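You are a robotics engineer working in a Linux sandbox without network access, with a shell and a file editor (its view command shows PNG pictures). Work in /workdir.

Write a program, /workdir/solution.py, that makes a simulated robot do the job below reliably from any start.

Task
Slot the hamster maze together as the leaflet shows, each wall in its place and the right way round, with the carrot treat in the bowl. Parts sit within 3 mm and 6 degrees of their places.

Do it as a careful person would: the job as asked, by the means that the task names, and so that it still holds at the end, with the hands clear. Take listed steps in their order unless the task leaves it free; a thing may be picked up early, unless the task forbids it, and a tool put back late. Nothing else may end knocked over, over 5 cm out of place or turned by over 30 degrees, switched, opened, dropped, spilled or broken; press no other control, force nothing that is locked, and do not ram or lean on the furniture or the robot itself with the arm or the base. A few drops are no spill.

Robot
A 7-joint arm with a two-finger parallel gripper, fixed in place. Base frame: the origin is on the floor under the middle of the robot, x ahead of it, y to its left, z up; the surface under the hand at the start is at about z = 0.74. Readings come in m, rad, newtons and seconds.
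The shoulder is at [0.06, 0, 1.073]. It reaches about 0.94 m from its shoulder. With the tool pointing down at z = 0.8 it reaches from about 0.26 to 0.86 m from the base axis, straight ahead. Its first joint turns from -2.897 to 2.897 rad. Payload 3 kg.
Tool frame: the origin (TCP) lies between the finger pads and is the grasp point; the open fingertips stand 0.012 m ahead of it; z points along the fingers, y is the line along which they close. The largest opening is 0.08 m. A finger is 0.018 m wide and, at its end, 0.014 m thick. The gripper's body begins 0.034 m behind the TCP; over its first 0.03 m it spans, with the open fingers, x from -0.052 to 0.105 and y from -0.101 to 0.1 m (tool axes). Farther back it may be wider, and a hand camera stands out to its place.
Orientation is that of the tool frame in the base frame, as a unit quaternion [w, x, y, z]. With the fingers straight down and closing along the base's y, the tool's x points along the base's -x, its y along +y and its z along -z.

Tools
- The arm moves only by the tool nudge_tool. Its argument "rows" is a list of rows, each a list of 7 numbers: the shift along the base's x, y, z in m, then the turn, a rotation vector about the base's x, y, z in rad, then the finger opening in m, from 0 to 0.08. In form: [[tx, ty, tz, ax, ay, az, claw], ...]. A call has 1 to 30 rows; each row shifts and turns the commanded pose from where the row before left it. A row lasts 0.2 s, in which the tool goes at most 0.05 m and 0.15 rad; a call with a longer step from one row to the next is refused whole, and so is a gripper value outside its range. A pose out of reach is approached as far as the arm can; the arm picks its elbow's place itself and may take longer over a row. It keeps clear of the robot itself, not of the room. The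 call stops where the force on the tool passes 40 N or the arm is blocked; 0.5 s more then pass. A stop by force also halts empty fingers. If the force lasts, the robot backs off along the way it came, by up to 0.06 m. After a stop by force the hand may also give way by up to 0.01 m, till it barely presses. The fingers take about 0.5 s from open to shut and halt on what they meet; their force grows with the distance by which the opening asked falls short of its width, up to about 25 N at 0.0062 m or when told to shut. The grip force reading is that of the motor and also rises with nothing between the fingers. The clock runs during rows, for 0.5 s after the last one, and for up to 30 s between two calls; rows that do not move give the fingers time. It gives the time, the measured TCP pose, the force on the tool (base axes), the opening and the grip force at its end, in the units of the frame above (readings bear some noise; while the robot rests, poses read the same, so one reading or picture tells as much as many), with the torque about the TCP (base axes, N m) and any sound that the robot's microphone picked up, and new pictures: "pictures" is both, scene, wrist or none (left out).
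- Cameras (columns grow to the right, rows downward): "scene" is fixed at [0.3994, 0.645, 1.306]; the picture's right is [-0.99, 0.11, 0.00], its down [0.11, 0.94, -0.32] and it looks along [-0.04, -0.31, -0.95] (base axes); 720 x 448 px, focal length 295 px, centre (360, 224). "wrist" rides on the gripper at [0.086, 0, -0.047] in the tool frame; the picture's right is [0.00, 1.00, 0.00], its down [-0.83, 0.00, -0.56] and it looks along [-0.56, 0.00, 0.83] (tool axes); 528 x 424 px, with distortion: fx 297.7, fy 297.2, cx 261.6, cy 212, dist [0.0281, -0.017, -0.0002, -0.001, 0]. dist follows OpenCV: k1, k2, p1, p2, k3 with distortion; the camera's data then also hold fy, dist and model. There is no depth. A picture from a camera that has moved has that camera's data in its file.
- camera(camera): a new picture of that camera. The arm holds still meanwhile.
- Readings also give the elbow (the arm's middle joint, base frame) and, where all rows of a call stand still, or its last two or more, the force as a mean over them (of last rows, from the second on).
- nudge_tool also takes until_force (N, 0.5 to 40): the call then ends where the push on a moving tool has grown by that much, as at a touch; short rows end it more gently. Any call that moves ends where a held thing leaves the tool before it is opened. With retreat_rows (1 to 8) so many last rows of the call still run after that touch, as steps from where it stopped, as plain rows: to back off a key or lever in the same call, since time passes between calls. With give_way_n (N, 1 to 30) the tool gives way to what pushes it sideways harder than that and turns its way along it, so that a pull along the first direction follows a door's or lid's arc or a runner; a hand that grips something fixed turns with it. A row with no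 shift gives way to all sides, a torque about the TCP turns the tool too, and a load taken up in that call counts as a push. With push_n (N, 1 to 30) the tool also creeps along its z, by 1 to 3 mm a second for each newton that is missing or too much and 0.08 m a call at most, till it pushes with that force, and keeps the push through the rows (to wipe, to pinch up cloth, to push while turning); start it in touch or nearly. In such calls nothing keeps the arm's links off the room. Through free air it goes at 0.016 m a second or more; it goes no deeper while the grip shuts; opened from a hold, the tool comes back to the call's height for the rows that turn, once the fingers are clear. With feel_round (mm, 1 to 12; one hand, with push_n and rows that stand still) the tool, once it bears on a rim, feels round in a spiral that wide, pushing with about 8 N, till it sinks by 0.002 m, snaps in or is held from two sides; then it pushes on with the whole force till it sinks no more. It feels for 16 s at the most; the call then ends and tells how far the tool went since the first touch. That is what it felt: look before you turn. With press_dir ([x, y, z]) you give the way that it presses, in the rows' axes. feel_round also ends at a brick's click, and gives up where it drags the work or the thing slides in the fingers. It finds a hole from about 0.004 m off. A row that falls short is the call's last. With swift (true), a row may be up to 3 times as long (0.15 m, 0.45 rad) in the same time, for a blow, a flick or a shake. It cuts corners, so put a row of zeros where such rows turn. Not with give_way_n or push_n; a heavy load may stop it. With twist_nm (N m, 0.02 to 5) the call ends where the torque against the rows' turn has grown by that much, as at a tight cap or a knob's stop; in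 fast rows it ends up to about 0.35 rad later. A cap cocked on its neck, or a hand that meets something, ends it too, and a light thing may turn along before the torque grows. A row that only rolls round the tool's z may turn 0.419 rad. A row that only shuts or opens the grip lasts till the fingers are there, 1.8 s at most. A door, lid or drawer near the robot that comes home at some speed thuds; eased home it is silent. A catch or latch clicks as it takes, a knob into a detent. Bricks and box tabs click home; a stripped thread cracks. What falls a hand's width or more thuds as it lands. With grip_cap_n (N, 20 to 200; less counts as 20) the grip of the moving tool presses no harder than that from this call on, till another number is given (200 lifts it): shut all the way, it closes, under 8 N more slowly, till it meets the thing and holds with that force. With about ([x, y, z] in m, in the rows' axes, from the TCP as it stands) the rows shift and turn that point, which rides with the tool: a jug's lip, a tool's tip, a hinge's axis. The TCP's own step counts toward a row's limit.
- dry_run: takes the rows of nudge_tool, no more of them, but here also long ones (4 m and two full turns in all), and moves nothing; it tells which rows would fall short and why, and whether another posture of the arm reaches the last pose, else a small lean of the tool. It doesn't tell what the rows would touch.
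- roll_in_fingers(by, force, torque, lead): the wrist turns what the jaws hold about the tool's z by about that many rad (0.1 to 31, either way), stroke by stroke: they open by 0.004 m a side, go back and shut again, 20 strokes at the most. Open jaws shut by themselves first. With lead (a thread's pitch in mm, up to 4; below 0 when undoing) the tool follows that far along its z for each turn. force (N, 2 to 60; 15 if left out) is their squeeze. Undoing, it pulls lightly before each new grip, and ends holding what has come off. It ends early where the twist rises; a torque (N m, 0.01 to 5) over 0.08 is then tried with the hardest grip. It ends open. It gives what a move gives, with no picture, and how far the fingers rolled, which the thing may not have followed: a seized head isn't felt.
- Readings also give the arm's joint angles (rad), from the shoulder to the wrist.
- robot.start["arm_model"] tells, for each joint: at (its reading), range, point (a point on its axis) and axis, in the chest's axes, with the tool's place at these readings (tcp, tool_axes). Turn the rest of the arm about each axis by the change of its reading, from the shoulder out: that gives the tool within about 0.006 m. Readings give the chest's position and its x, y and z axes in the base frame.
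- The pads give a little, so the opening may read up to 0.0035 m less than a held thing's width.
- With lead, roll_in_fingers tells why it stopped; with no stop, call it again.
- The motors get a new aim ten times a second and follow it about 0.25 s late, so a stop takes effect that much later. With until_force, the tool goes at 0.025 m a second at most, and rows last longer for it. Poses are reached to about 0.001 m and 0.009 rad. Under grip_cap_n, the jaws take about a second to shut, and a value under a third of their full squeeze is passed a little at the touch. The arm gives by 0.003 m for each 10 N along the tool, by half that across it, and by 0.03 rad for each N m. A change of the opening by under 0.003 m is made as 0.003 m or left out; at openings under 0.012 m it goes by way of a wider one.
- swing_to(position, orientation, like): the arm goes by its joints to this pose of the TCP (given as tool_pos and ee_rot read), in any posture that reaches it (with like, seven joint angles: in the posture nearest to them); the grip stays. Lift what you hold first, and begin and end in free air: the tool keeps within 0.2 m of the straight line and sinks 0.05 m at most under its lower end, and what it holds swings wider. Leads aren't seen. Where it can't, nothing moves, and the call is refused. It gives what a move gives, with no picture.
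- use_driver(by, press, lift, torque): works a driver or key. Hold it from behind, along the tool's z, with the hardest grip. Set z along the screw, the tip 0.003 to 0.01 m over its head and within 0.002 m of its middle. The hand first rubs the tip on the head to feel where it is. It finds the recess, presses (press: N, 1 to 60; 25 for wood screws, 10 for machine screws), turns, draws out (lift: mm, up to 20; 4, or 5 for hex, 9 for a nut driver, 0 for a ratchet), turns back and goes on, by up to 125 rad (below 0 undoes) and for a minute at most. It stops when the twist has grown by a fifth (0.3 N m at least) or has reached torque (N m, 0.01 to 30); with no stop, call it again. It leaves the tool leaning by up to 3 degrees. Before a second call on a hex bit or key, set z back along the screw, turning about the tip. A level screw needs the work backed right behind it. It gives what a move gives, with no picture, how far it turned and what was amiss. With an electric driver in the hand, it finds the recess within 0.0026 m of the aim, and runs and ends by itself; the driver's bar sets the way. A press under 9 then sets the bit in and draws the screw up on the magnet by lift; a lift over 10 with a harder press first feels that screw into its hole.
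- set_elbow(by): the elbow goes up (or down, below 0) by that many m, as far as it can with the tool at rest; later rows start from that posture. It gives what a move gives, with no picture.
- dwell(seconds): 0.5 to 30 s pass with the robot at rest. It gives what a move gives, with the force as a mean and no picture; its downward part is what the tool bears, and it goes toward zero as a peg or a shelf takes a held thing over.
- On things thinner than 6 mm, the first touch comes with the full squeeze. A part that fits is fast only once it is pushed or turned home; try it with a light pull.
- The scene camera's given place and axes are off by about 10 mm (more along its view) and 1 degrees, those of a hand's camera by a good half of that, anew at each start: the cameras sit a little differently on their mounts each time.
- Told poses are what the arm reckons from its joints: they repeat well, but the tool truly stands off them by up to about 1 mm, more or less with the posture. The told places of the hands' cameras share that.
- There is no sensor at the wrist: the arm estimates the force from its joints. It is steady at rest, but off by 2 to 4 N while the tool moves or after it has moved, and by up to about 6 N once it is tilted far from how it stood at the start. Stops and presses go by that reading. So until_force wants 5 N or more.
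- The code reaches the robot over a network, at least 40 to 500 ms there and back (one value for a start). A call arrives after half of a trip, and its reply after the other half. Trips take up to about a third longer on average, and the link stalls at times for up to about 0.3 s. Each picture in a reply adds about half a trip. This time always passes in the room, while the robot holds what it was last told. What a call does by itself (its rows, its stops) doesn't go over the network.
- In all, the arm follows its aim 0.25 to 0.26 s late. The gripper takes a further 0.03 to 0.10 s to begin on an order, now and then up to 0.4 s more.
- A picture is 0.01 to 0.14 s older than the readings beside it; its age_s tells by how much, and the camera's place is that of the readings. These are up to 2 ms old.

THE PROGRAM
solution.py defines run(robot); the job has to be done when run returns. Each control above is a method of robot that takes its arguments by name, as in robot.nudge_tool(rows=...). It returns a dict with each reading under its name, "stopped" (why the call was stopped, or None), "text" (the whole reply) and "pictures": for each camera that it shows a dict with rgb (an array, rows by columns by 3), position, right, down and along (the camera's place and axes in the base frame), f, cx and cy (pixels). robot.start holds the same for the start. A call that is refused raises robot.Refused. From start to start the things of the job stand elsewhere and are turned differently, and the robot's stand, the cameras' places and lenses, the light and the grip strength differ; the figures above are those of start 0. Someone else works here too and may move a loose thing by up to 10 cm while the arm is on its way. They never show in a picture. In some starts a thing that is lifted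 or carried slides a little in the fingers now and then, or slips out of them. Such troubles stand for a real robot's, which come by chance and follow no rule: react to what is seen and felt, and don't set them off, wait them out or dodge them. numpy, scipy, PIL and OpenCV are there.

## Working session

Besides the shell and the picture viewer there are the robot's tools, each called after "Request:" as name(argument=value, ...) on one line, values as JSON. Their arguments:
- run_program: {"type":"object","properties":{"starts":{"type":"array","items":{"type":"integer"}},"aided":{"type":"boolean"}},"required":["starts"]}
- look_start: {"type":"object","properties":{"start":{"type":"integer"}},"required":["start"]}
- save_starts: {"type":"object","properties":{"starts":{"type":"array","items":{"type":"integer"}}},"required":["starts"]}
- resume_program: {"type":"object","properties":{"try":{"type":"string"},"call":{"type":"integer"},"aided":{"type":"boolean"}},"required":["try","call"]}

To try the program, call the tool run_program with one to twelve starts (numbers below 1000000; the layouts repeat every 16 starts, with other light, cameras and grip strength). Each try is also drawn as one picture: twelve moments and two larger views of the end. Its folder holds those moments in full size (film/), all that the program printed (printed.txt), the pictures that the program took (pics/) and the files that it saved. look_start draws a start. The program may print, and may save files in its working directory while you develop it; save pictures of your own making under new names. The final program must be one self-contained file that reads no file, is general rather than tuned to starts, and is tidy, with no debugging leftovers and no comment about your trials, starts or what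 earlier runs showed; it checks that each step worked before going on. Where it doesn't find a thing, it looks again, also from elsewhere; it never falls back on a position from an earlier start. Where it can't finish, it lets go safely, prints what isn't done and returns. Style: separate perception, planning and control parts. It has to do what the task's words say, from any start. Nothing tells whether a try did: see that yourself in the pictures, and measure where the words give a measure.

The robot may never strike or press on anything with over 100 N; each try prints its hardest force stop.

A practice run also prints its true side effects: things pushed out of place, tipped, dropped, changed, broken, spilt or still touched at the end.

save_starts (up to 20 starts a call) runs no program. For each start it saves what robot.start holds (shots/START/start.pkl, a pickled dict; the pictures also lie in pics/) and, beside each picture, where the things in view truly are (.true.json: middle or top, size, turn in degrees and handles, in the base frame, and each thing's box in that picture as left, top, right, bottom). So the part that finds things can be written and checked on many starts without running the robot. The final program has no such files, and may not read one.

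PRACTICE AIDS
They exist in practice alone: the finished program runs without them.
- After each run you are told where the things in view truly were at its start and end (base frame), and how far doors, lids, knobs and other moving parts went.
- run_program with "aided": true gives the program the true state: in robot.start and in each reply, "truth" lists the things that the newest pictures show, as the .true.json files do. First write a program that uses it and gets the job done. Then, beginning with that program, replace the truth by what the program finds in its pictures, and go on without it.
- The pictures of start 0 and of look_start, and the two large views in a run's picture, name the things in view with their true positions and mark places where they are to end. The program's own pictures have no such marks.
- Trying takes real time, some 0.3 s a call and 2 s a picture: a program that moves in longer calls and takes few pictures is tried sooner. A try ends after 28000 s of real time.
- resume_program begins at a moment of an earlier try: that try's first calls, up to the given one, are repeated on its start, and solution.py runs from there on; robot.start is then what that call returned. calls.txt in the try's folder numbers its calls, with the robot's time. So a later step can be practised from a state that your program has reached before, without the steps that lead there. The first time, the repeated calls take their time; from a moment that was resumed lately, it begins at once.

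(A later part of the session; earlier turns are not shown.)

```bash
cd /workdir && cat src/30_see.py
```

```text
# ----------------------------------------------------------------------------------------------
# Perception
# ----------------------------------------------------------------------------------------------

class Picture:
    """A picture with its lens, the told pose of its camera (base frame) and the finger opening at the time."""

    def __init__(self, data, gap):
        self.rgb = np.asarray(data["rgb"], np.float32)
        self.size = np.array(self.rgb.shape[1::-1])
        self.focal = np.array([data["f"], data.get("fy", data["f"])], float)
        self.centre = np.array([data["cx"], data["cy"]], float)
        self.dist = np.array(data.get("dist", np.zeros(5)), float)
        axes = Rotation.from_matrix(np.array([data["right"], data["down"], data["along"]]).T)
        self.told = pose(data["position"], axes.as_rotvec())
        self.gap = gap

    def project(self, eye, points):
        """Pixels of the points, for the camera pose `eye` given in the points' frame."""
        local = apply(inverse(eye), points)
        depth = np.maximum(local[..., 2], 1e-4)
        x, y = local[..., 0] / depth, local[..., 1] / depth
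        r2 = np.minimum(x * x + y * y, 2.0)
        k1, k2, p1, p2, k3 = self.dist
        gain = 1 + r2 * (k1 + r2 * (k2 + r2 * k3))
        flat = np.stack([x * gain + 2 * p1 * x * y + p2 * (r2 + 2 * x * x),
                         y * gain + 2 * p2 * x * y + p1 * (r2 + 2 * y * y)], axis=-1)
        return np.where(x[..., None] ** 2 + y[..., None] ** 2 < 9, flat * self.focal + self.centre, -1e4)

    def rays(self, eye, pixels):
        flat = (np.asarray(pixels, float).reshape(-1, 1, 2) - self.centre) / self.focal
        flat = cv2.undistortPoints(flat, np.eye(3), self.dist).reshape(-1, 2)
        return unit(np.c_[flat, np.ones(len(flat))]) @ eye[:3, :3].T

    def on_level(self, eye, pixels, z):
        rays = self.rays(eye, pixels)
        return eye[:3, 3] + rays * ((z - eye[2, 3]) / np.minimum(rays[:, 2:], -1e-3))

    def contains(self, pixels, border=0):
        return np.all((pixels >= border) & (pixels <= self.size - 1 - border), axis=-1)


def tool_pose(reply):
    w, x, y, z = reply["ee_rot"]
    return pose(reply["tool_pos"], Rotation.from_quat([x, y, z, w]).as_rotvec())


def sample(image, pixels):
    """Interpolated values of an image at a 2-D array of pixels."""
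    pixels = pixels.astype(np.float32)
    return cv2.remap(image, pixels[..., 0], pixels[..., 1], cv2.INTER_CUBIC, borderMode=cv2.BORDER_REPLICATE)


def hidden(boxes, eye, points):
    result = np.zeros(np.shape(points)[:-1], bool)
    for box in boxes:
        result |= box.hides(eye[:3, 3], points)
    return result


@dataclass
class Outline:
    """Points on edges, each with the edge's direction and the way toward its stronger side."""
    points: np.ndarray
    along: np.ndarray
    toward: np.ndarray

    @staticmethod
    def line(start, end, toward, count):
        start, end = np.asarray(start, float), np.asarray(end, float)
        points = start + np.outer((np.arange(count) + 0.5) / count, end - start)
        return Outline(points, np.tile(unit(end - start), (count, 1)), np.tile(toward, (count, 1)))

    @staticmethod
    def circle(centre, radius, count, outward=1):
        angle = np.arange(count) * 2 * np.pi / count
        radial = np.c_[np.cos(angle), np.sin(angle), np.zeros(count)]
        return Outline(np.asarray(centre) + radius * radial, np.cross(EZ, radial), outward * radial)

    @staticmethod
    def join(parts):
        return Outline(*(np.vstack([getattr(p, name) for p in parts]) for name in ("points", "along", "toward")))

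    def only(self, keep):
        return Outline(self.points[keep], self.along[keep], self.toward[keep])


class Edges:
    """Where the edges of an outline are found in a picture, within `reach` pixels of where they are expected."""

    STEP = 0.5

    def __init__(self, picture, image, eye, outline, reach, contrast):
        outline = outline.only(picture.contains(picture.project(eye, outline.points), 4))
        self.picture, self.sought = picture, len(outline.points)
        self.points, self.pixels, self.normals = np.zeros((0, 3)), np.zeros((0, 2)), np.zeros((0, 2))
        if not self.sought:
            return
        pixels = picture.project(eye, outline.points)
        along = unit(picture.project(eye, outline.points + 1e-4 * outline.along) - pixels)
        normals = along[:, ::-1] * (1, -1)
        side = picture.project(eye, outline.points + 1e-4 * outline.toward) - pixels
        normals *= np.where(np.sum(normals * side, axis=1) < 0, -1, 1)[:, None]
        offsets = np.arange(-reach - 2, reach + 2.01, self.STEP)
        line = pixels[:, None] + offsets[:, None] * normals[:, None]
        profile = np.mean([sample(image, line + k * along[:, None]) for k in (-1, 0, 1)], axis=0)
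        slope = ndimage.gaussian_filter1d(profile, 1.2, axis=1, order=1, mode="nearest") / self.STEP
        if slope.ndim == 3:
            slope = np.linalg.norm(slope, axis=2)
        peak = 3 + np.argmax((slope * np.exp(-0.35 * (offsets / reach) ** 2))[:, 3:-3], axis=1)
        before, top, after = (slope[np.arange(len(peak)), peak + k] for k in (-1, 0, 1))
        found = (top > contrast) & (top >= before) & (top >= after)
        offset = offsets[peak] + self.STEP * 0.5 * (after - before) / np.maximum(2 * top - before - after, 1e-9)
        self.points, self.normals = outline.points[found], normals[found]
        self.pixels = (pixels + offset[:, None] * normals)[found]

    def misses(self, eye):
        """How many pixels the outline lies off the found edges, for a camera pose in the outline's frame."""
        return np.sum((self.picture.project(eye, self.points) - self.pixels) * self.normals, axis=1)

    def share(self, eye, within=1.0):
        return np.sum(np.abs(self.misses(eye)) < within) / max(self.sought, 1)


def robust_fit(misses, start, spread, scale):
    """The parameters that fit the misses (pixels) best, against outliers; each is expected within `spread` of 0."""
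    spread = np.asarray(spread, float)

    def residuals(scaled):
        miss = misses(scaled * spread)
        return np.r_[np.sign(miss) * np.sqrt(np.log1p((miss / scale) ** 2)), scaled]

    return least_squares(residuals, np.asarray(start) / spread, method="lm", max_nfev=25 * len(spread)).x * spread


def floor_outline(eye):
    """The edges of the maze floor that stand out against something darker from this camera pose."""
    parts = []
    (hx, hy), (gx, gy) = FLOOR_HALF, GROOVE_HALF
    for side in (-1, 1):
        if side * eye[0, 3] < hx:
            parts.append(Outline.line((side * hx, -hy, 0), (side * hx, hy, 0), -side * EX, 40))
        if side * eye[1, 3] < hy:
            parts.append(Outline.line((-hx, side * hy, 0), (hx, side * hy, 0), -side * EY, 30))
        for y in GROOVE_Y:
            parts.append(Outline.line((-gx, y + side * gy, 0), (gx, y + side * gy, 0), side * EY, 24))
            parts.append(Outline.line((side * gx, y - gy / 4, 0), (side * gx, y + gy / 4, 0), side * EX, 2))
    parts += [Outline.circle((*hole, 0), POST_HOLE_RADIUS, 10) for hole in POST_HOLES.values()]
    parts.append(Outline.circle((*BOWL_SEAT, 0), BOWL_SEAT_RADIUS, 24))
    return Outline.join(parts)


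def floor_edges(picture, eye, blockers, reach):
    outline = floor_outline(eye)
    outline = outline.only(~hidden(blockers, eye, outline.points))
    return Edges(picture, picture.rgb[..., :2].mean(axis=2), eye, outline, reach, 5.0)


def find_board(pictures, tool):
    """A rough pose of the board in the base frame, from its pattern of bare wood and grey-green mat."""
    cell, half = 0.006, 85
    xs, ys = np.arange(-0.8, 1.5, cell), np.arange(-1.4, 1.4, cell)
    grid = np.stack([*np.meshgrid(xs, ys), np.full((len(ys), len(xs)), TABLE_HEIGHT + 0.014)], axis=-1)
    seen = np.zeros(grid.shape[:2], np.float32)
    for picture in pictures:
        red, _, blue = cv2.split(cv2.GaussianBlur(picture.rgb, (0, 0), 1.0))
        pixels = picture.project(picture.told, grid)
        valid = picture.contains(pixels)
        valid[valid] = ~hidden(finger_boxes(tool, picture.gap, 0.006), picture.told, grid[valid])
        valid = valid.astype(np.float32)
        wood = sample((red - blue) / (red + blue + 60) + 0.15 * np.log(red + 20), pixels) * valid
        around = cv2.GaussianBlur(wood, (0, 0), 8) / (cv2.GaussianBlur(valid, (0, 0), 8) + 1e-3)
        seen += np.clip((wood - around) / 0.08, -1, 1) * valid

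    def within(points, low, high, margin=0.0):
        return np.all((points[..., :2] > np.subtract(low, margin)) & (points[..., :2] < np.add(high, margin)), axis=-1)

    steps = np.arange(-half, half + 1) * cell
    patch = np.stack([*np.meshgrid(steps, steps), np.zeros((len(steps),) * 2)], axis=-1)
    middles = grid[half:-half, half:-half, :2]
    best_score, best = -np.inf, None
    for yaw in np.arange(0, 360, 3) * DEG:
        local = apply(pose(rotvec=-yaw * EZ), patch)
        pattern = within(local, BOARD_LOW, BOARD_HIGH, 0.035) - 2.0 * within(local, BOARD_LOW, BOARD_HIGH)
        pattern[(np.abs(local[..., 0]) > 0.17) & (local[..., 1] > -0.08)] = 0
        pattern[within(local, np.negative(FLOOR_HALF), FLOOR_HALF)] = 1
        score = cv2.matchTemplate(seen, pattern.astype(np.float32), cv2.TM_CCORR)
        row, column = np.unravel_index(np.argmax(score), score.shape)
        if score[row, column] > best_score:
            best_score, best = score[row, column], pose((*middles[row, column], TABLE_HEIGHT - TABLE_Z), yaw * EZ)
    return best


def match_floor(picture, board):
    """Sharpens a rough board pose by the floor's grooves. Returns the pose and how alike they look (up to 1)."""
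    cell = 0.0015
    xs, ys = np.arange(-104, 105) * cell, np.arange(-92, 93) * cell
    x, y = np.meshgrid(xs, ys)
    pattern = (np.abs(x) < FLOOR_HALF[0]) & (np.abs(y) < FLOOR_HALF[1])
    for groove in GROOVE_Y:
        pattern &= (np.abs(y - groove) > GROOVE_HALF[1]) | (np.abs(x) > GROOVE_HALF[0])

    def detail(image):
        return cv2.GaussianBlur(image, (0, 0), 1.2) - cv2.GaussianBlur(image, (0, 0), 8)

    pattern, play = detail(pattern.astype(np.float32)), 50
    wide = np.meshgrid(np.arange(-104 - play, 105 + play) * cell, np.arange(-92 - play, 93 + play) * cell)
    grid = np.stack([*wide, np.zeros_like(wide[0])], axis=-1)
    best_score, best = -np.inf, board
    for yaw in np.arange(-10, 10.1, 1.0) * DEG:
        frame = board @ pose(rotvec=yaw * EZ)
        flat = sample(picture.rgb[..., 0].copy(), picture.project(inverse(frame) @ picture.told, grid))
        _, score, _, (column, row) = cv2.minMaxLoc(cv2.matchTemplate(detail(flat), pattern, cv2.TM_CCOEFF_NORMED))
        if score > best_score:
            best_score, best = score, frame @ pose(((column - play) * cell, (row - play) * cell, 0))
    return best, best_score


class Survey:
    """Where the board stands, and how the wrist camera truly sits on its mount."""

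    def __init__(self, pictures, board, blockers):
        def eyes(p):
            self.board, self.mount = board @ pose(p[:3], p[3:6]), MOUNT @ pose(p[6:9], p[9:12])
            return [self.tool(picture) @ self.mount for picture in pictures]

        fit = np.zeros(13)
        spread = [0.02, 0.02, 0.002, 0.001, 0.001, 0.05] + [0.004] * 3 + [0.012] * 3 + [0.3]
        for reach, scale in ((16, 4.0), (8, 2.0), (3, 0.7), (2, 0.5)):
            edges = [floor_edges(picture, eye, blockers + finger_boxes(self.tool(picture), picture.gap, 0.004), reach)
                     for picture, eye in zip(pictures, eyes(fit))]
            fit = robust_fit(lambda p: np.concatenate([e.misses(eye) - p[12] for e, eye in zip(edges, eyes(p))]),
                             fit, spread, scale)
        self.quality = min(e.share(eye, 1.5) for e, eye in zip(edges, eyes(fit)))
        self.edge_bias = fit[12]

    def tool(self, picture):
        """The tool's pose in the board frame when a wrist picture was taken, as the arm reckons it."""
        return inverse(self.board) @ picture.told @ inverse(MOUNT)

    def view(self, picture, blockers):
        tool = self.tool(picture)
        return View(picture, tool, tool @ self.mount, blockers + finger_boxes(tool, picture.gap, 0.001))

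    def sighted_tool(self, view):
        """The tool's pose with the arm's own error taken out, as far as the floor shows in the picture."""
        def corrected(p):
            return shifted(turned(view.tool, p[3:6], view.tool[:3, 3]), p[:3])

        fit = np.zeros(7)
        blockers = [Box(box.frame, box.half + 0.002) for box in view.blockers]
        for reach in (4, 2):
            edges = floor_edges(view.picture, corrected(fit) @ self.mount, blockers, reach)
            fit = robust_fit(lambda p: edges.misses(corrected(p) @ self.mount) - self.edge_bias - p[6],
                             fit, [0.0005] * 3 + [0.001] * 3 + [0.2], 0.5)
        return corrected(fit)


@dataclass
class View:
    """A wrist picture with the poses of tool and camera in the board frame, and what may block the sight."""
    picture: Picture
    tool: np.ndarray
    eye: np.ndarray
    blockers: list

    def shows(self, points):
        return (self.picture.contains(self.picture.project(self.eye, points), 2)
                & ~hidden(self.blockers, self.eye, points))

    def colours(self, points):
        return sample(self.picture.rgb, self.picture.project(self.eye, points).reshape(1, -1, 2))[0]

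    def edges(self, image, frame, outline, reach, contrast):
        """Finds the visible edges of an outline that is given in `frame`."""
        outline = outline.only(~hidden(self.blockers, self.eye, apply(frame, outline.points)))
        return Edges(self.picture, image, inverse(frame) @ self.eye, outline, reach, contrast)
```

```bash
cd /workdir && cat src/40_parts.py
```

```text
def hues(rgb):
    """The logarithms of red to green and of blue to green."""
    logs = np.log(np.maximum(rgb, 0) + 4)
    return np.stack([logs[..., 0] - logs[..., 1], logs[..., 2] - logs[..., 1]], axis=-1)


def blue_mask(rgb):
    red, blue = np.moveaxis(hues(cv2.GaussianBlur(rgb, (0, 0), 1.2)), -1, 0)
    return ndimage.binary_fill_holes((blue - red > 0.45) & (blue > 0.08))


def orange_mask(rgb):
    red, blue = np.moveaxis(hues(cv2.GaussianBlur(rgb, (0, 0), 1.0)), -1, 0)
    return (red > 0.6) & (blue < -0.65)


def spots(view, mask, height, area):
    """Middles of the patches of a mask that fit a thing of this height and area (m2), the best first."""
    if not len(rows):
        return []
    ground = view.picture.on_level(view.eye, np.c_[columns, rows], BOARD_Z + height / 2)
    free = np.zeros(mask.shape, bool)
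    free[rows, columns] = ~hidden([Box(box.frame, box.half + 0.003) for box in view.blockers], view.eye, ground)
    labels, count = ndimage.label(ndimage.binary_opening(free, iterations=2))
    found = []
    for label in range(1, count + 1):
        pixels = np.argwhere(labels == label)[:, ::-1]
        point = view.picture.on_level(view.eye, pixels.mean(axis=0), BOARD_Z + height / 2)[0]
        point = view.picture.on_level(view.eye, pixels.mean(axis=0), ground_level(point) + height / 2)[0]
        depth = apply(inverse(view.eye), point)[2]
        misfit = abs(np.log(len(pixels) * depth ** 2 / view.picture.focal.prod() / area))
        if misfit < 1.3 and abs(point[0]) < 0.6 and -0.26 < point[1] < 0.25:
            found.append((misfit, point))
    return [point for _, point in sorted(found, key=lambda item: item[0])]


def fit_pose(views, images, start, outline_of, contrast, spread, reaches=(5, 3, 2), pivot=(0, 0, 0)):
    """Fits a thing's pose to its edges in the views; it may shift and turn in its own axes by about `spread`.

    Returns the pose and the share of its edges that were found.
    """
    def frame_of(p):
        return start @ pose(p[:3] + pivot, p[3:6]) @ pose(np.negative(pivot))

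    def misses(p):
        back = inverse(frame_of(p))
        return np.concatenate([e.misses(back @ view.eye) - p[6] for e, view in zip(edges, views)])

    fit = np.zeros(7)
    for reach in reaches:
        frame = frame_of(fit)
        edges = [view.edges(image, frame, outline_of(apply(inverse(frame), view.eye[:3, 3])), reach, contrast)
                 for view, image in zip(views, images)]
        fit = robust_fit(misses, fit, np.r_[np.maximum(spread, 1e-7), 0.3], max(0.25 * reach, 0.5))
    good = np.sum(np.exp(-0.5 * (misses(fit) / 0.7) ** 2))
    return frame_of(fit), good / max(sum(e.sought for e in edges), 20)


def bowl_outline(_eye):
    top = (0, 0, BOWL_HEIGHT)
    return Outline.join([Outline.circle(top, BOWL_BORE, 40), Outline.circle(top, BOWL_RADIUS, 40, -1)])


def fit_bowl(views, starts, spread=(0.005, 0.005, 0.004, 0.2, 0.2, 0), reaches=(5, 3, 2)):
    images = [view.picture.rgb @ np.float32([-0.4, 0, 1]) for view in views]
    return max((fit_pose(views, images, start, bowl_outline, 2.0, spread, reaches, (0, 0, BOWL_HEIGHT))
                for start in starts), key=lambda result: result[1])


def locate_bowl(views, middle):
    """The bowl near a point, by its rim. It may stand askew, as over the board's edge."""
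    leans = [np.zeros(3)] + [25 * DEG * axis for axis in (EX, -EX, EY, -EY)]
    starts = [pose(middle + shift, lean) @ pose((0, 0, -BOWL_HEIGHT / 2))
              for lean in leans for shift in (0 * EX, 0.004 * EX, -0.004 * EX, 0.004 * EY, -0.004 * EY)]
    frame, share = fit_bowl(views, starts)
    level = ground_level(frame[:3, 3])
    if tilt(frame) < 8 * DEG and abs(frame[2, 3] - level) < 0.004:
        rim = apply(frame, (0, 0, BOWL_HEIGHT))
        return fit_bowl(views, [pose((*rim[:2], level))], (0.003, 0.003, 0.0005, 0, 0, 0), (3, 2))
    return frame, share


def cube_outline(eye):
    """The carrot's edges that bound it as seen from a point in its own frame."""
    half, parts = CARROT_SIDE / 2, []
    for along, a, b in ((EX, EY, EZ), (EY, EZ, EX), (EZ, EX, EY)):
        for one, other in ((a, b), (a, -b), (-a, b), (-a, -b)):
            if (eye @ one > half) != (eye @ other > half):
                middle = (one + other) * half
                parts.append(Outline.line(middle - 0.8 * half * along, middle + 0.8 * half * along, -one - other, 7))
    return Outline.join(parts)


def fit_carrot(views, starts, spread=(0.004, 0.004, 0.002, 0.1, 0.1, 0.4), reaches=(5, 3, 2)):
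    images = []
    for view in views:
        red, green, _ = cv2.split(view.picture.rgb)
        images.append(np.clip((red - green) / (red + green + 15), 0.05, 0.4))
    return max((fit_pose(views, images, start, cube_outline, 0.025, spread, reaches) for start in starts),
               key=lambda result: result[1])


def locate_carrot(views, middle):
    frame, share = fit_carrot(views, [pose(middle, yaw * DEG * EZ) for yaw in (0, 22, 45, 67)])
    level = ground_level(frame[:3, 3]) + CARROT_SIDE / 2
    if tilt(frame) < 10 * DEG and abs(frame[2, 3] - level) < 0.004:
        flat = pose((*frame[:2, 3], level), np.arctan2(frame[1, 0], frame[0, 0]) * EZ)
        return fit_carrot(views, [flat], (0.003, 0.003, 0.0005, 0, 0, 0.2), (3, 2))
    return frame, share


def face_points(frame, eye, xs, zs):
    """Points on the face of a wall that is turned to the camera."""
    side = np.sign(apply(inverse(frame), eye[:3, 3])[1]) * (THICKNESS / 2 + 1e-4)
    return apply(frame, np.stack(np.meshgrid(xs, side, zs), axis=-1).reshape(-1, 3))


def wall_colour(view, shape, frame):
    xs = np.add.outer(shape.bays, (-0.015, -0.005, 0.005, 0.015)).ravel()
    points = face_points(frame, view.eye, xs, shape.height - np.array([0.008, 0.013]))
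    return hues(np.median(view.colours(points), axis=0))


def doorways(view, shape, frame):
    """For each bay of a wall, how much the place of a doorway differs from the card around it."""
    result = []
    for bay in shape.bays:
        z = shape.door_height - np.array([0.005, 0.008, 0.011])
        door, card = (np.log(np.maximum(view.colours(face_points(frame, view.eye, bay + np.array(xs), z)), 0) + 4)
                      for xs in ((-0.006, 0.0, 0.006), (-0.024, 0.024)))
        change = np.median(door, axis=0) - np.median(card, axis=0)
        result.append(np.linalg.norm(change - 0.7 * change.mean()))
    return np.array(result)


def fit_wall(view, shape, frame):
    """Finds how far along its line a standing wall is, by its ends and slots, seen from the side."""
    def outline(eye):
        parts = []
        ends = [(side * shape.half, -side, 0.03, shape.height - 0.005) for side in (-1, 1)]
        low, high = shape.slot_span
        ends += [(slot + side * 0.0023, side, max(low + 0.004, 0.012), high - 0.006)
                 for slot in shape.slots for side in (-1, 1)]
        for x, inward, z0, z1 in ends:
            y = np.sign(eye[1]) * np.sign((eye[0] - x) * inward) * THICKNESS / 2
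            parts.append(Outline.line((x, y, z0), (x, y, z1), inward * EX, 12 if abs(x) == shape.half else 4))
        return Outline.join(parts)

    fits = [fit_pose([view], [view.picture.rgb], frame @ pose(shift * EX), outline, 5.0,
                     (0.005, 0.0003, 0, 0.01, 0, 0), (4, 2)) for shift in np.array([0, -6, 6, -12, 12, -18, 18]) * MM]
    found, share = max(fits, key=lambda result: result[1])
    return frame @ pose((inverse(frame) @ found)[0, 3] * EX), share


class HeldWall:
    """Follows a wall in the fingers by the pattern of its corrugated top edge, which the camera sees from close by."""

    def __init__(self, view, shape, frame):
        self.start = inverse(view.tool) @ frame
        self.camera = inverse(view.tool) @ view.eye
        self.pivot = inverse(self.start)[:3, 3]
        xs = np.arange(-shape.half + 0.003, shape.half - 0.003, 0.0004)
        self.strip = np.stack(np.meshgrid(xs, np.array([-1.1, 0, 1.1]) * MM, shape.height), axis=-1)[:, :, 0]
        self.strip[..., 1] += self.pivot[1]
        pixels = view.picture.project(self.camera, apply(self.start, self.strip))
        keep = view.picture.contains(pixels[1], 6) & (np.abs(xs - self.pivot[0]) > 0.014)
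        if shape is LONG:
            keep &= np.min(np.abs(xs[:, None] - shape.slots), axis=1) > 0.006
        self.strip = self.strip[:, keep]
        self.pattern = self.read(view.picture, np.zeros((1, 3)))[0][0]

    def read(self, picture, slides):
        """The top edge's pattern for each slide (along, up, turn), and where it lies in the picture."""
        x, y, z = np.moveaxis(self.strip - self.pivot, -1, 0)
        along, up, turn = slides.T[..., None, None]
        cos, sin = np.cos(turn), np.sin(turn)
        points = np.stack(np.broadcast_arrays(along + cos * x + sin * z, y, up - sin * x + cos * z), axis=-1)
        pixels = picture.project(self.camera, apply(self.start, points + self.pivot))
        grey = np.log(cv2.GaussianBlur(picture.rgb.sum(axis=2), (0, 0), 1.0) + 20)
        values = sample(grey, pixels.reshape(len(slides), -1, 2)).reshape(pixels.shape[:-1])
        return values - ndimage.gaussian_filter1d(values, 12, axis=2), picture.contains(pixels)

    def likeness(self, picture, slides):
        values, inside = self.read(picture, slides)
        a, b = values * inside, self.pattern * inside
        match = np.sum(a * b, axis=(1, 2)) / np.sqrt(np.sum(a * a, axis=(1, 2)) * np.sum(b * b, axis=(1, 2)) + 1e-9)
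        return match * np.minimum(inside.mean(axis=(1, 2)) + 0.25, 1)

    def sharpen(self, picture, slide):
        steps = np.stack(np.meshgrid(*[np.arange(-2, 3)] * 3), axis=-1).reshape(-1, 3) * (0.4 * MM, 0.4 * MM, 0.4 * DEG)
        for scale in (1, 1, 0.5, 0.5, 0.25, 0.25):
            likeness = self.likeness(picture, slide + scale * steps)
            slide = slide + scale * steps[np.argmax(likeness)]
        return slide, likeness.max()

    def measure(self, picture):
        """The wall's pose in the tool frame, and how alike the patterns are (up to 1)."""
        slide, likeness = self.sharpen(picture, np.zeros(3))
        if likeness < 0.85:
            slides = np.stack(np.meshgrid(np.arange(-14, 14.1) * MM, np.arange(-12, 8.1, 1.5) * MM,
                                          np.arange(-15, 15.1) * DEG), axis=-1).reshape(-1, 3)
            coarse = np.concatenate([self.likeness(picture, part) for part in np.array_split(slides, 8)])
            slide, likeness = max([(slide, likeness)] + [self.sharpen(picture, slides[k]) for k in np.argsort(-coarse)[:8]],
                                  key=lambda result: result[1])
        moved = pose(self.pivot + (slide[0], 0, slide[1]), slide[2] * EY) @ pose(-self.pivot)
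        return self.start @ moved @ pose(self.pivot[1] * EY), likeness
```

```bash
cd /workdir && cat src/50_plan.py src/60_arm.py
```

```text
# ----------------------------------------------------------------------------------------------
# Planning
# ----------------------------------------------------------------------------------------------

def tool_down(position, yaw=0.0, lean=0.0):
    """Fingers down, closing along x with the camera toward -y; then leant (camera lower) and turned about z."""
    down = np.array([[0, -1, 0, 0], [-1, 0, 0, 0], [0, 0, -1, 0], [0, 0, 0, 1.0]])
    return pose(position, yaw * EZ) @ pose(rotvec=lean * EX) @ down


def viewpoint(target, distance, yaw=0.0, lean=0.0):
    """The tool pose that shows the target from a distance, in the part of the picture that is free of the fingers."""
    return tool_down(target, yaw, lean) @ pose(-MOUNT[:3, 3] - distance * np.array([-0.45, 0, 0.89]))


CLEAR_Z = 0.13  # the TCP travels this high, and higher by what hangs from it


class Reach:
    """The arm's kinematics with the elbow straight up, for poses in the board frame."""

    MARGINS = np.array([0.1, 0.1, 0.1, 0.12, 0.2, 0.15, 0.15])
    LEAST_BEND = 0.8

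    def __init__(self, start):
        model = start["arm_model"]
        self.chest = pose(start["chest position"])
        self.points, self.axes, self.at = (np.array(model[key], float) for key in ("point", "axis", "at"))
        self.axes = unit(self.axes)
        self.tool = pose(model["tcp"], Rotation.from_matrix(np.array(model["tool_axes"]).T).as_rotvec())
        self.low, self.high = np.array(model["range"]).T + [self.MARGINS, -self.MARGINS]
        self.low[3] = self.LEAST_BEND
        self.board = np.eye(4)

    def forward(self, joints):
        """The tool's pose in the chest's frame, and its Jacobian."""
        frame, points, axes = np.eye(4), [], []
        for point, axis, angle in zip(self.points, self.axes, joints - self.at):
            points.append(apply(frame, point))
            axes.append(frame[:3, :3] @ axis)
            step = pose(rotvec=angle * axis)
            step[:3, 3] = point - step[:3, :3] @ point
            frame = frame @ step
        frame = frame @ self.tool
        return frame, np.hstack([np.cross(axes, frame[:3, 3] - np.array(points)), axes]).T

    def bearing(self, target):
        position = (inverse(self.chest) @ self.board @ target)[:3, 3] - self.points[0]
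        return np.arctan2(position[1], position[0])

    def roll(self, target):
        """About where the last joint stands for this pose."""
        closing = (self.board @ target)[:3, 1]
        middle = (self.low[6] + self.high[6]) / 2
        return (self.bearing(target) + np.arctan2(closing[0], closing[1]) - middle + np.pi) % (2 * np.pi) - np.pi + middle

    def joints(self, target):
        """Joint angles that reach the pose with room to spare, or None."""
        goal = inverse(self.chest) @ self.board @ target
        joints = np.clip([self.bearing(target), 0.4, 0, 1.8, 0, 0.9, self.roll(target)], self.low, self.high)
        for _ in range(25):
            frame, jacobian = self.forward(joints)
            error = np.concatenate(difference(goal, frame))
            if np.abs(error).max() < 5e-4:
                return joints
            jacobian[:, 2] = 0
            step = jacobian.T @ np.linalg.solve(jacobian @ jacobian.T + 1e-4 * np.eye(6), error)
            joints = np.clip(joints + step / max(1, np.abs(step).max() / 0.4), self.low, self.high)
        return None

    def route(self, start, goal):
        """Poses from start to goal that turn the wrist the way round which its last joint allows."""
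        turn = (self.bearing(goal) - self.roll(goal)) - (self.bearing(start) - self.roll(start))
        shift, rest = difference(goal, turned(start, turn * EZ, start[:3, 3]))
        rest = pose(rotvec=-turn * EZ)[:3, :3] @ rest
        here = start[:3, 3]
        count = 1 + int(abs(turn) / 2.0)
        return [shifted(turned(turned(start, k * rest, here), k * turn * EZ, here), k * shift)
                for k in np.arange(1, count + 1) / count]


def box_points(box, spacing):
    axes = [np.linspace(-half, half, int(np.ceil(2 * half / spacing)) + 1) for half in box.half]
    points = np.stack(np.meshgrid(*axes), axis=-1).reshape(-1, 3)
    return apply(box.frame, points[np.any(np.abs(points) > box.half - 1e-9, axis=1)])


HAND_POINTS = np.vstack([box_points(Box.between(low, high), 0.008) for low, high in (
    ((-0.020, -0.101, -0.110), (0.020, 0.101, -0.034)),
    ((-0.052, -0.030, -0.110), (0.035, 0.030, -0.044)),
    ((0.065, -0.022, -0.110), (0.125, 0.022, -0.058)),
    ((0.082, -0.008, -0.058), (0.090, 0.008, -0.046)),
    ((-0.050, -0.050, -0.200), (0.050, 0.050, -0.110)))])
LEAFLET_ROOM = Box.between((-0.25, 0.225, -0.1), (0.35, 0.5, 0.26))


def room_for_hand(tool, opening, obstacles, rises=(0.0, 0.02, 0.04, 0.07)):
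    """The least gap between the hand and the obstacles as it comes straight down to a pose; below 0 if too tight."""
    fingers = np.vstack([box_points(box, 0.004) for box in finger_boxes(tool, opening)])
    body = apply(tool, HAND_POINTS)
    room = np.inf
    for box in obstacles + [LEAFLET_ROOM]:
        if box.distance(tool[:3, 3]) < 0.25:
            for rise in rises:
                room = min(room, box.distance(body + rise * EZ).min() - 0.006,
                           box.distance(fingers + rise * EZ).min() - 0.0015)
                if room < 0:
                    return room
    return room


def holds(part):
    """Ways to hold a part, as (cost, the tool's pose in the part's frame)."""
    found = []
    if isinstance(part, Wall):
        for yaw in (90, -90):
            for along in np.array([0, 15, -15, 30, -30, 40, -40]) * MM:
                for lean in (0, 10):
                    hold = tool_down((along, 0, part.shape.height - 0.009), yaw * DEG, lean * DEG)
                    found.append((abs(along) / 0.03 + lean / 8, hold))
    elif isinstance(part, Post):
        found = [(0.0, tool_down((0, 0, POST_HEAD_Z + 0.001), yaw * DEG)) for yaw in range(0, 360, 30)]
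    else:
        bowl = isinstance(part, Bowl)
        fingertip = BOWL_HEIGHT - 0.0125 if bowl else CARROT_SIDE / 2 - 0.007
        for lean in np.array([0, 15, -15, 30, -30, 45, -45]) * DEG:
            z = fingertip + 0.012 * np.cos(lean) + 0.009 * abs(np.sin(lean))
            for yaw in range(0, 360, 15 if bowl else 90):
                hold = pose(rotvec=yaw * DEG * EZ) @ tool_down((0, -0.008 * np.sin(lean), z), 0, lean)
                found.append((abs(lean) / (25 * DEG), hold))
    return found


def homes(part):
    """The poses in which a part is at home."""
    if isinstance(part, Wall):
        turns = (0, 180) if part.symmetric else (0,)
    else:
        turns = range(0, 360, 90 if isinstance(part, Carrot) else 15)
    return [part.home @ pose(rotvec=turn * DEG * EZ) for turn in turns]


def open_width(part):
    return part.width + (0.020 if isinstance(part, Wall) else 0.016)


def plan_carry(part, candidates, goals, obstacles, reach):
    """The best hold with which the part can be taken and set at one of the goals: (hold, goal) or None."""
    def awkward(tool):
        return 0.25 * (reach.roll(tool) + 0.8) ** 2 + np.arccos(-np.clip(tool[2, 2], -1, 1)) / (60 * DEG)

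    def reachable(tool):
        return all(reach.joints(shifted(tool, rise * EZ)) is not None for rise in (0, 0.11))

    best_cost, best = np.inf, None
    for cost, hold in sorted(((cost + awkward(part.frame @ hold), hold) for cost, hold in candidates),
                             key=lambda item: item[0]):
        if cost >= best_cost:
            break
        pick = part.frame @ hold
        room = room_for_hand(pick, open_width(part), obstacles)
        if room < 0 or not reachable(pick):
            continue
        cost += 0.5 * max(0.0, 1 - room / 0.005)
        for goal in sorted(goals, key=lambda goal: awkward(goal @ hold)):
            if room_for_hand(goal @ hold, part.width + 0.008, obstacles) >= 0 and reachable(goal @ hold):
                if cost + 0.3 * awkward(goal @ hold) < best_cost:
                    best_cost, best = cost + 0.3 * awkward(goal @ hold), (hold, goal)
                break
    return best


# ----------------------------------------------------------------------------------------------
# Control
# ----------------------------------------------------------------------------------------------

class Arm:
    """Moves the tool. Poses and forces are in `frame`: the base frame at first, later the board's."""

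    def __init__(self, robot):
        self.robot, self.reply = robot, robot.start
        self.frame = np.eye(4)
        self.commanded = tool_pose(self.reply)
        self.opening = min(self.reply["finger_gap"], 0.08)

    @property
    def tool(self):
        return inverse(self.frame) @ tool_pose(self.reply)

    @property
    def aim(self):
        return inverse(self.frame) @ self.commanded

    @property
    def force(self):
        return self.frame[:3, :3].T @ self.reply.get("mean force", self.reply["contact_force"])

    @property
    def gap(self):
        return self.reply["finger_gap"]

    @property
    def joints(self):
        return np.array(self.reply["joint angles"])

    def move(self, *poses, pace=0.04, turn=0.14, rest=1, **options):
        """Goes straight through the poses at up to `pace` m a row. Returns why it was stopped, or None."""
        rows = []
        for target in poses:
            shift, rotvec = difference(self.frame @ target, self.commanded)
            count = max(1, int(np.ceil(max(np.linalg.norm(shift) / pace, np.linalg.norm(rotvec) / turn))))
            shares = np.r_[0.5, np.ones(count - 1), 0.5] / count if count > 1 else [1.0]
            rows += [[*(share * shift), *(share * rotvec), self.opening] for share in shares]
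            self.commanded = self.frame @ target
        rows = np.array(rows + [[0] * 6 + [self.opening]] * rest, float)
        for part in np.array_split(rows, -(-len(rows) // 30)):
            self.reply = self.robot.nudge_tool(rows=part.tolist(), **options)
            if self.reply["stopped"]:
                self.commanded = tool_pose(self.reply)
                break
        return self.reply["stopped"]

    def lower(self, z, force=6.0, pace=0.005):
        """Goes straight down to a height, or until the tool meets something. Returns whether it met something."""
        target = at_height(self.aim, z)
        stopped = self.move(target, pace=pace, until_force=force)
        if stopped:
            self.commanded = self.frame @ at_height(target, self.tool[2, 3])
        return bool(stopped)

    def grip(self, opening, **options):
        self.opening = opening
        self.move(rest=1, **options)

    def swing(self, target, joints):
        target = self.frame @ target
        x, y, z, w = Rotation.from_matrix(target[:3, :3]).as_quat().tolist()
        self.reply = self.robot.swing_to(position=target[:3, 3].tolist(), orientation=[w, x, y, z],
                                         like=joints.tolist())
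        self.commanded = tool_pose(self.reply) if self.reply["stopped"] else target

    def look(self, camera="wrist"):
        return Picture(self.robot.camera(camera=camera)["pictures"][camera], self.gap)
```

```bash
cd /workdir && cat xsetup.py tl.py t_plan.py build.sh; ls runs; ls runs/*; ls start0/pics
```

```text
np.set_printoptions(precision=2,suppress=True,linewidth=170)
BL=[Box.between((-.44,-.045,-.016),(-.168,.116,.068)),Box.between((.18,-.09,-.016),(.37,.12,.056))]
def setup(robot):
    arm=Arm(robot)
    b=find_board([Picture(robot.start['pictures'][c],arm.gap) for c in('scene','wrist')],arm.tool)
    arm.frame=b; P=[]
    for t,d,y,l in (((0,-.02,0),.3,0,-10),((-.11,-.04,0),.27,0,-25),((.11,-.04,0),.27,0,-25),((0,-.02,0),.22,-45,0),((0,-.02,0),.22,90,0)):
        arm.move(viewpoint(t,d,y*DEG,l*DEG),rest=2); P.append(arm.look())
        if len(P)==1: arm.frame,sc=match_floor(P[0],b)
    sv=Survey(P,arm.frame,BL); arm.frame=sv.board
    print(sv.board[:3,3]*1000,Rotation.from_matrix(sv.board[:3,:3]).as_rotvec()/DEG,sv.quality)
    return arm,sv
def rep(arm,tag=''):
    d,r=difference(arm.tool,arm.aim)
    print(tag,'at',arm.tool[:3,3]*1000,'d',d*1000,'r',r/DEG,'F',arm.force,'T',arm.frame[:3,:3].T@arm.reply['torque'],arm.gap,(arm.reply['stopped'] or '')[:50],[l for l in arm.reply['text'].split('\n') if 'sound' in l or 'hear' in l])
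def truth(arm,name):
    arm.move(rest=1,pictures='wrist')
    for t in arm.reply.get('truth',[]):
        if name in t['name']: print('   TRUE',t['name'],apply(inverse(arm.frame),t['centre'])*1000,t['yaw'],t['tilt'],t['foot_top_z'])
def align(arm,sv,T,bl=[]):
    for k in range(3):
        p=arm.look(); tool=sv.tool(p); eye=tool@sv.mount
        e=floor_edges(p,eye,BL+bl+finger_boxes(tool,p.gap,.004)+[Box.between((-.2,-.003,-.015),(.2,.003,.08),tool)],4)
        f=lambda q:shifted(turned(tool,q[3:6],tool[:3,3]),q[:3])
        q=robust_fit(lambda q:e.misses(f(q)@sv.mount)-q[6],np.zeros(7),[.001]*3+[.002]*3+[.3],.5)
        d,r=difference(T,f(q)); print('  align kin',q[:3]*1000,q[3:6]/DEG,'off',d*1000,r/DEG)
        if np.abs(d[:2]).max()<.0003 and np.abs(r).max()<.002: break
        arm.move(shifted(turned(arm.aim,r,arm.aim[:3,3]),d),rest=2)
import pickle,json,glob,time,sys,numpy as np
from sol import *
from PIL import Image
np.set_printoptions(precision=2,suppress=True,linewidth=170)
LAY={0:(-127,-614,-45),1:(-127,-714,-45),2:(-127,-564,-90),3:(-177,-664,-45),4:(-277,-664,-45),5:(-227,-664,-45),6:(-227,-664,-45),7:(-177,-664,-45),8:(-227,-664,-45),9:(-127,-614,-45),10:(-177,-614,-45),11:(-127,-614,-45),12:(-127,-664,-45),13:(-77,-614,-90),14:(-227,-614,-45),15:(-127,-614,-45)}
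def trueboard(i):
    x,y,a=LAY[i%16]; return pose((0,0,.765),a*DEG*EZ)@pose((-x*MM,-y*MM,0))
def err(T,ref=np.eye(4)):
    d,r=difference(inverse(ref)@T,np.eye(4)); return np.r_[d*1000,r/DEG]
from tl import *
for i in map(int,sys.argv[1:]):
    s=pickle.load(open(f'shots/{i}/start.pkl','rb')); B=trueboard(i); R=Reach(s); R.board=B
    T=[t for c in('scene','wrist') for j in (i,i+16) for f in glob.glob(f'shots/{j}/pics/000_{c}.true.json') for t in json.load(open(f))['things']]
    parts=leaflet_parts(); by=-45 if LAY[i%16][2]==-45 else -90
    t=[t for t in T if 'bowl' in t['name']][0]; parts[0].frame=pose(apply(inverse(B),t['centre']),t['tilt']*DEG*EX)@pose((0,0,-.013))
    t=[t for t in T if 'carrot' in t['name']][0]; parts[1].frame=pose(apply(inverse(B),t['centre'])+EZ*.0005,(t['yaw']-by)*DEG*EZ)
    parts[1].home=pose((*BOWL_SEAT,.017))
    for p,f in zip(parts[2:],[RACKS[LONG][k] for k in(0,2,1,3)]+[RACKS[CROSS][k] for k in (0,3,1,4,2)]+POST_STANDS[::-1]): p.frame=f
    out=[]
    t0=time.time()
    for p in parts:
        ob=fixed_boxes()+[b for q in parts if q is not p for b in q.boxes()]
        r=plan_carry(p,holds(p),homes(p),ob,R)
        if r is None: out.append(p.name[:5]+':NONE')
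        else:
            k=p.frame@r[0]; g=r[1]@r[0]; yaw=lambda k:round(np.arctan2(-k[1,1],-k[0,1])/DEG)
            out.append(f'{p.name[:3]}:y{yaw(k)}>{yaw(g)} l{round(np.arcsin(-r[0][2,0])/DEG)}'+(f' o{round(r[0][0,3]*1000)}' if isinstance(p,Wall) else ''))
        p.frame=p.home
    print(i,' | '.join(out),round(time.time()-t0,1))
#!/bin/sh
cd /workdir; cat src/[0-9]*.py > solution.py; cp solution.py sol.py
002_start7
003_start2
004_start2
005_start13
007_start18
007_start3
007_start4
008_start15
runs/002_start7:
pics

runs/003_start2:
calls.txt
film.png
printed.txt
shots.pkl
solution.py

runs/004_start2:
calls.txt
film.png
printed.txt
shots.pkl
solution.py

runs/005_start13:
calls.txt
film.png
printed.txt
shots.pkl
solution.py

runs/007_start18:
calls.txt
film.png
printed.txt
shots.pkl
solution.py

runs/007_start3:
calls.txt
film.png
printed.txt
shots.pkl
solution.py

runs/007_start4:
calls.txt
film.png
printed.txt
shots.pkl
solution.py

runs/008_start15:
calls.txt
film.png
printed.txt
solution.py
000_scene.json
000_scene.png
000_wrist.json
000_wrist.png
```

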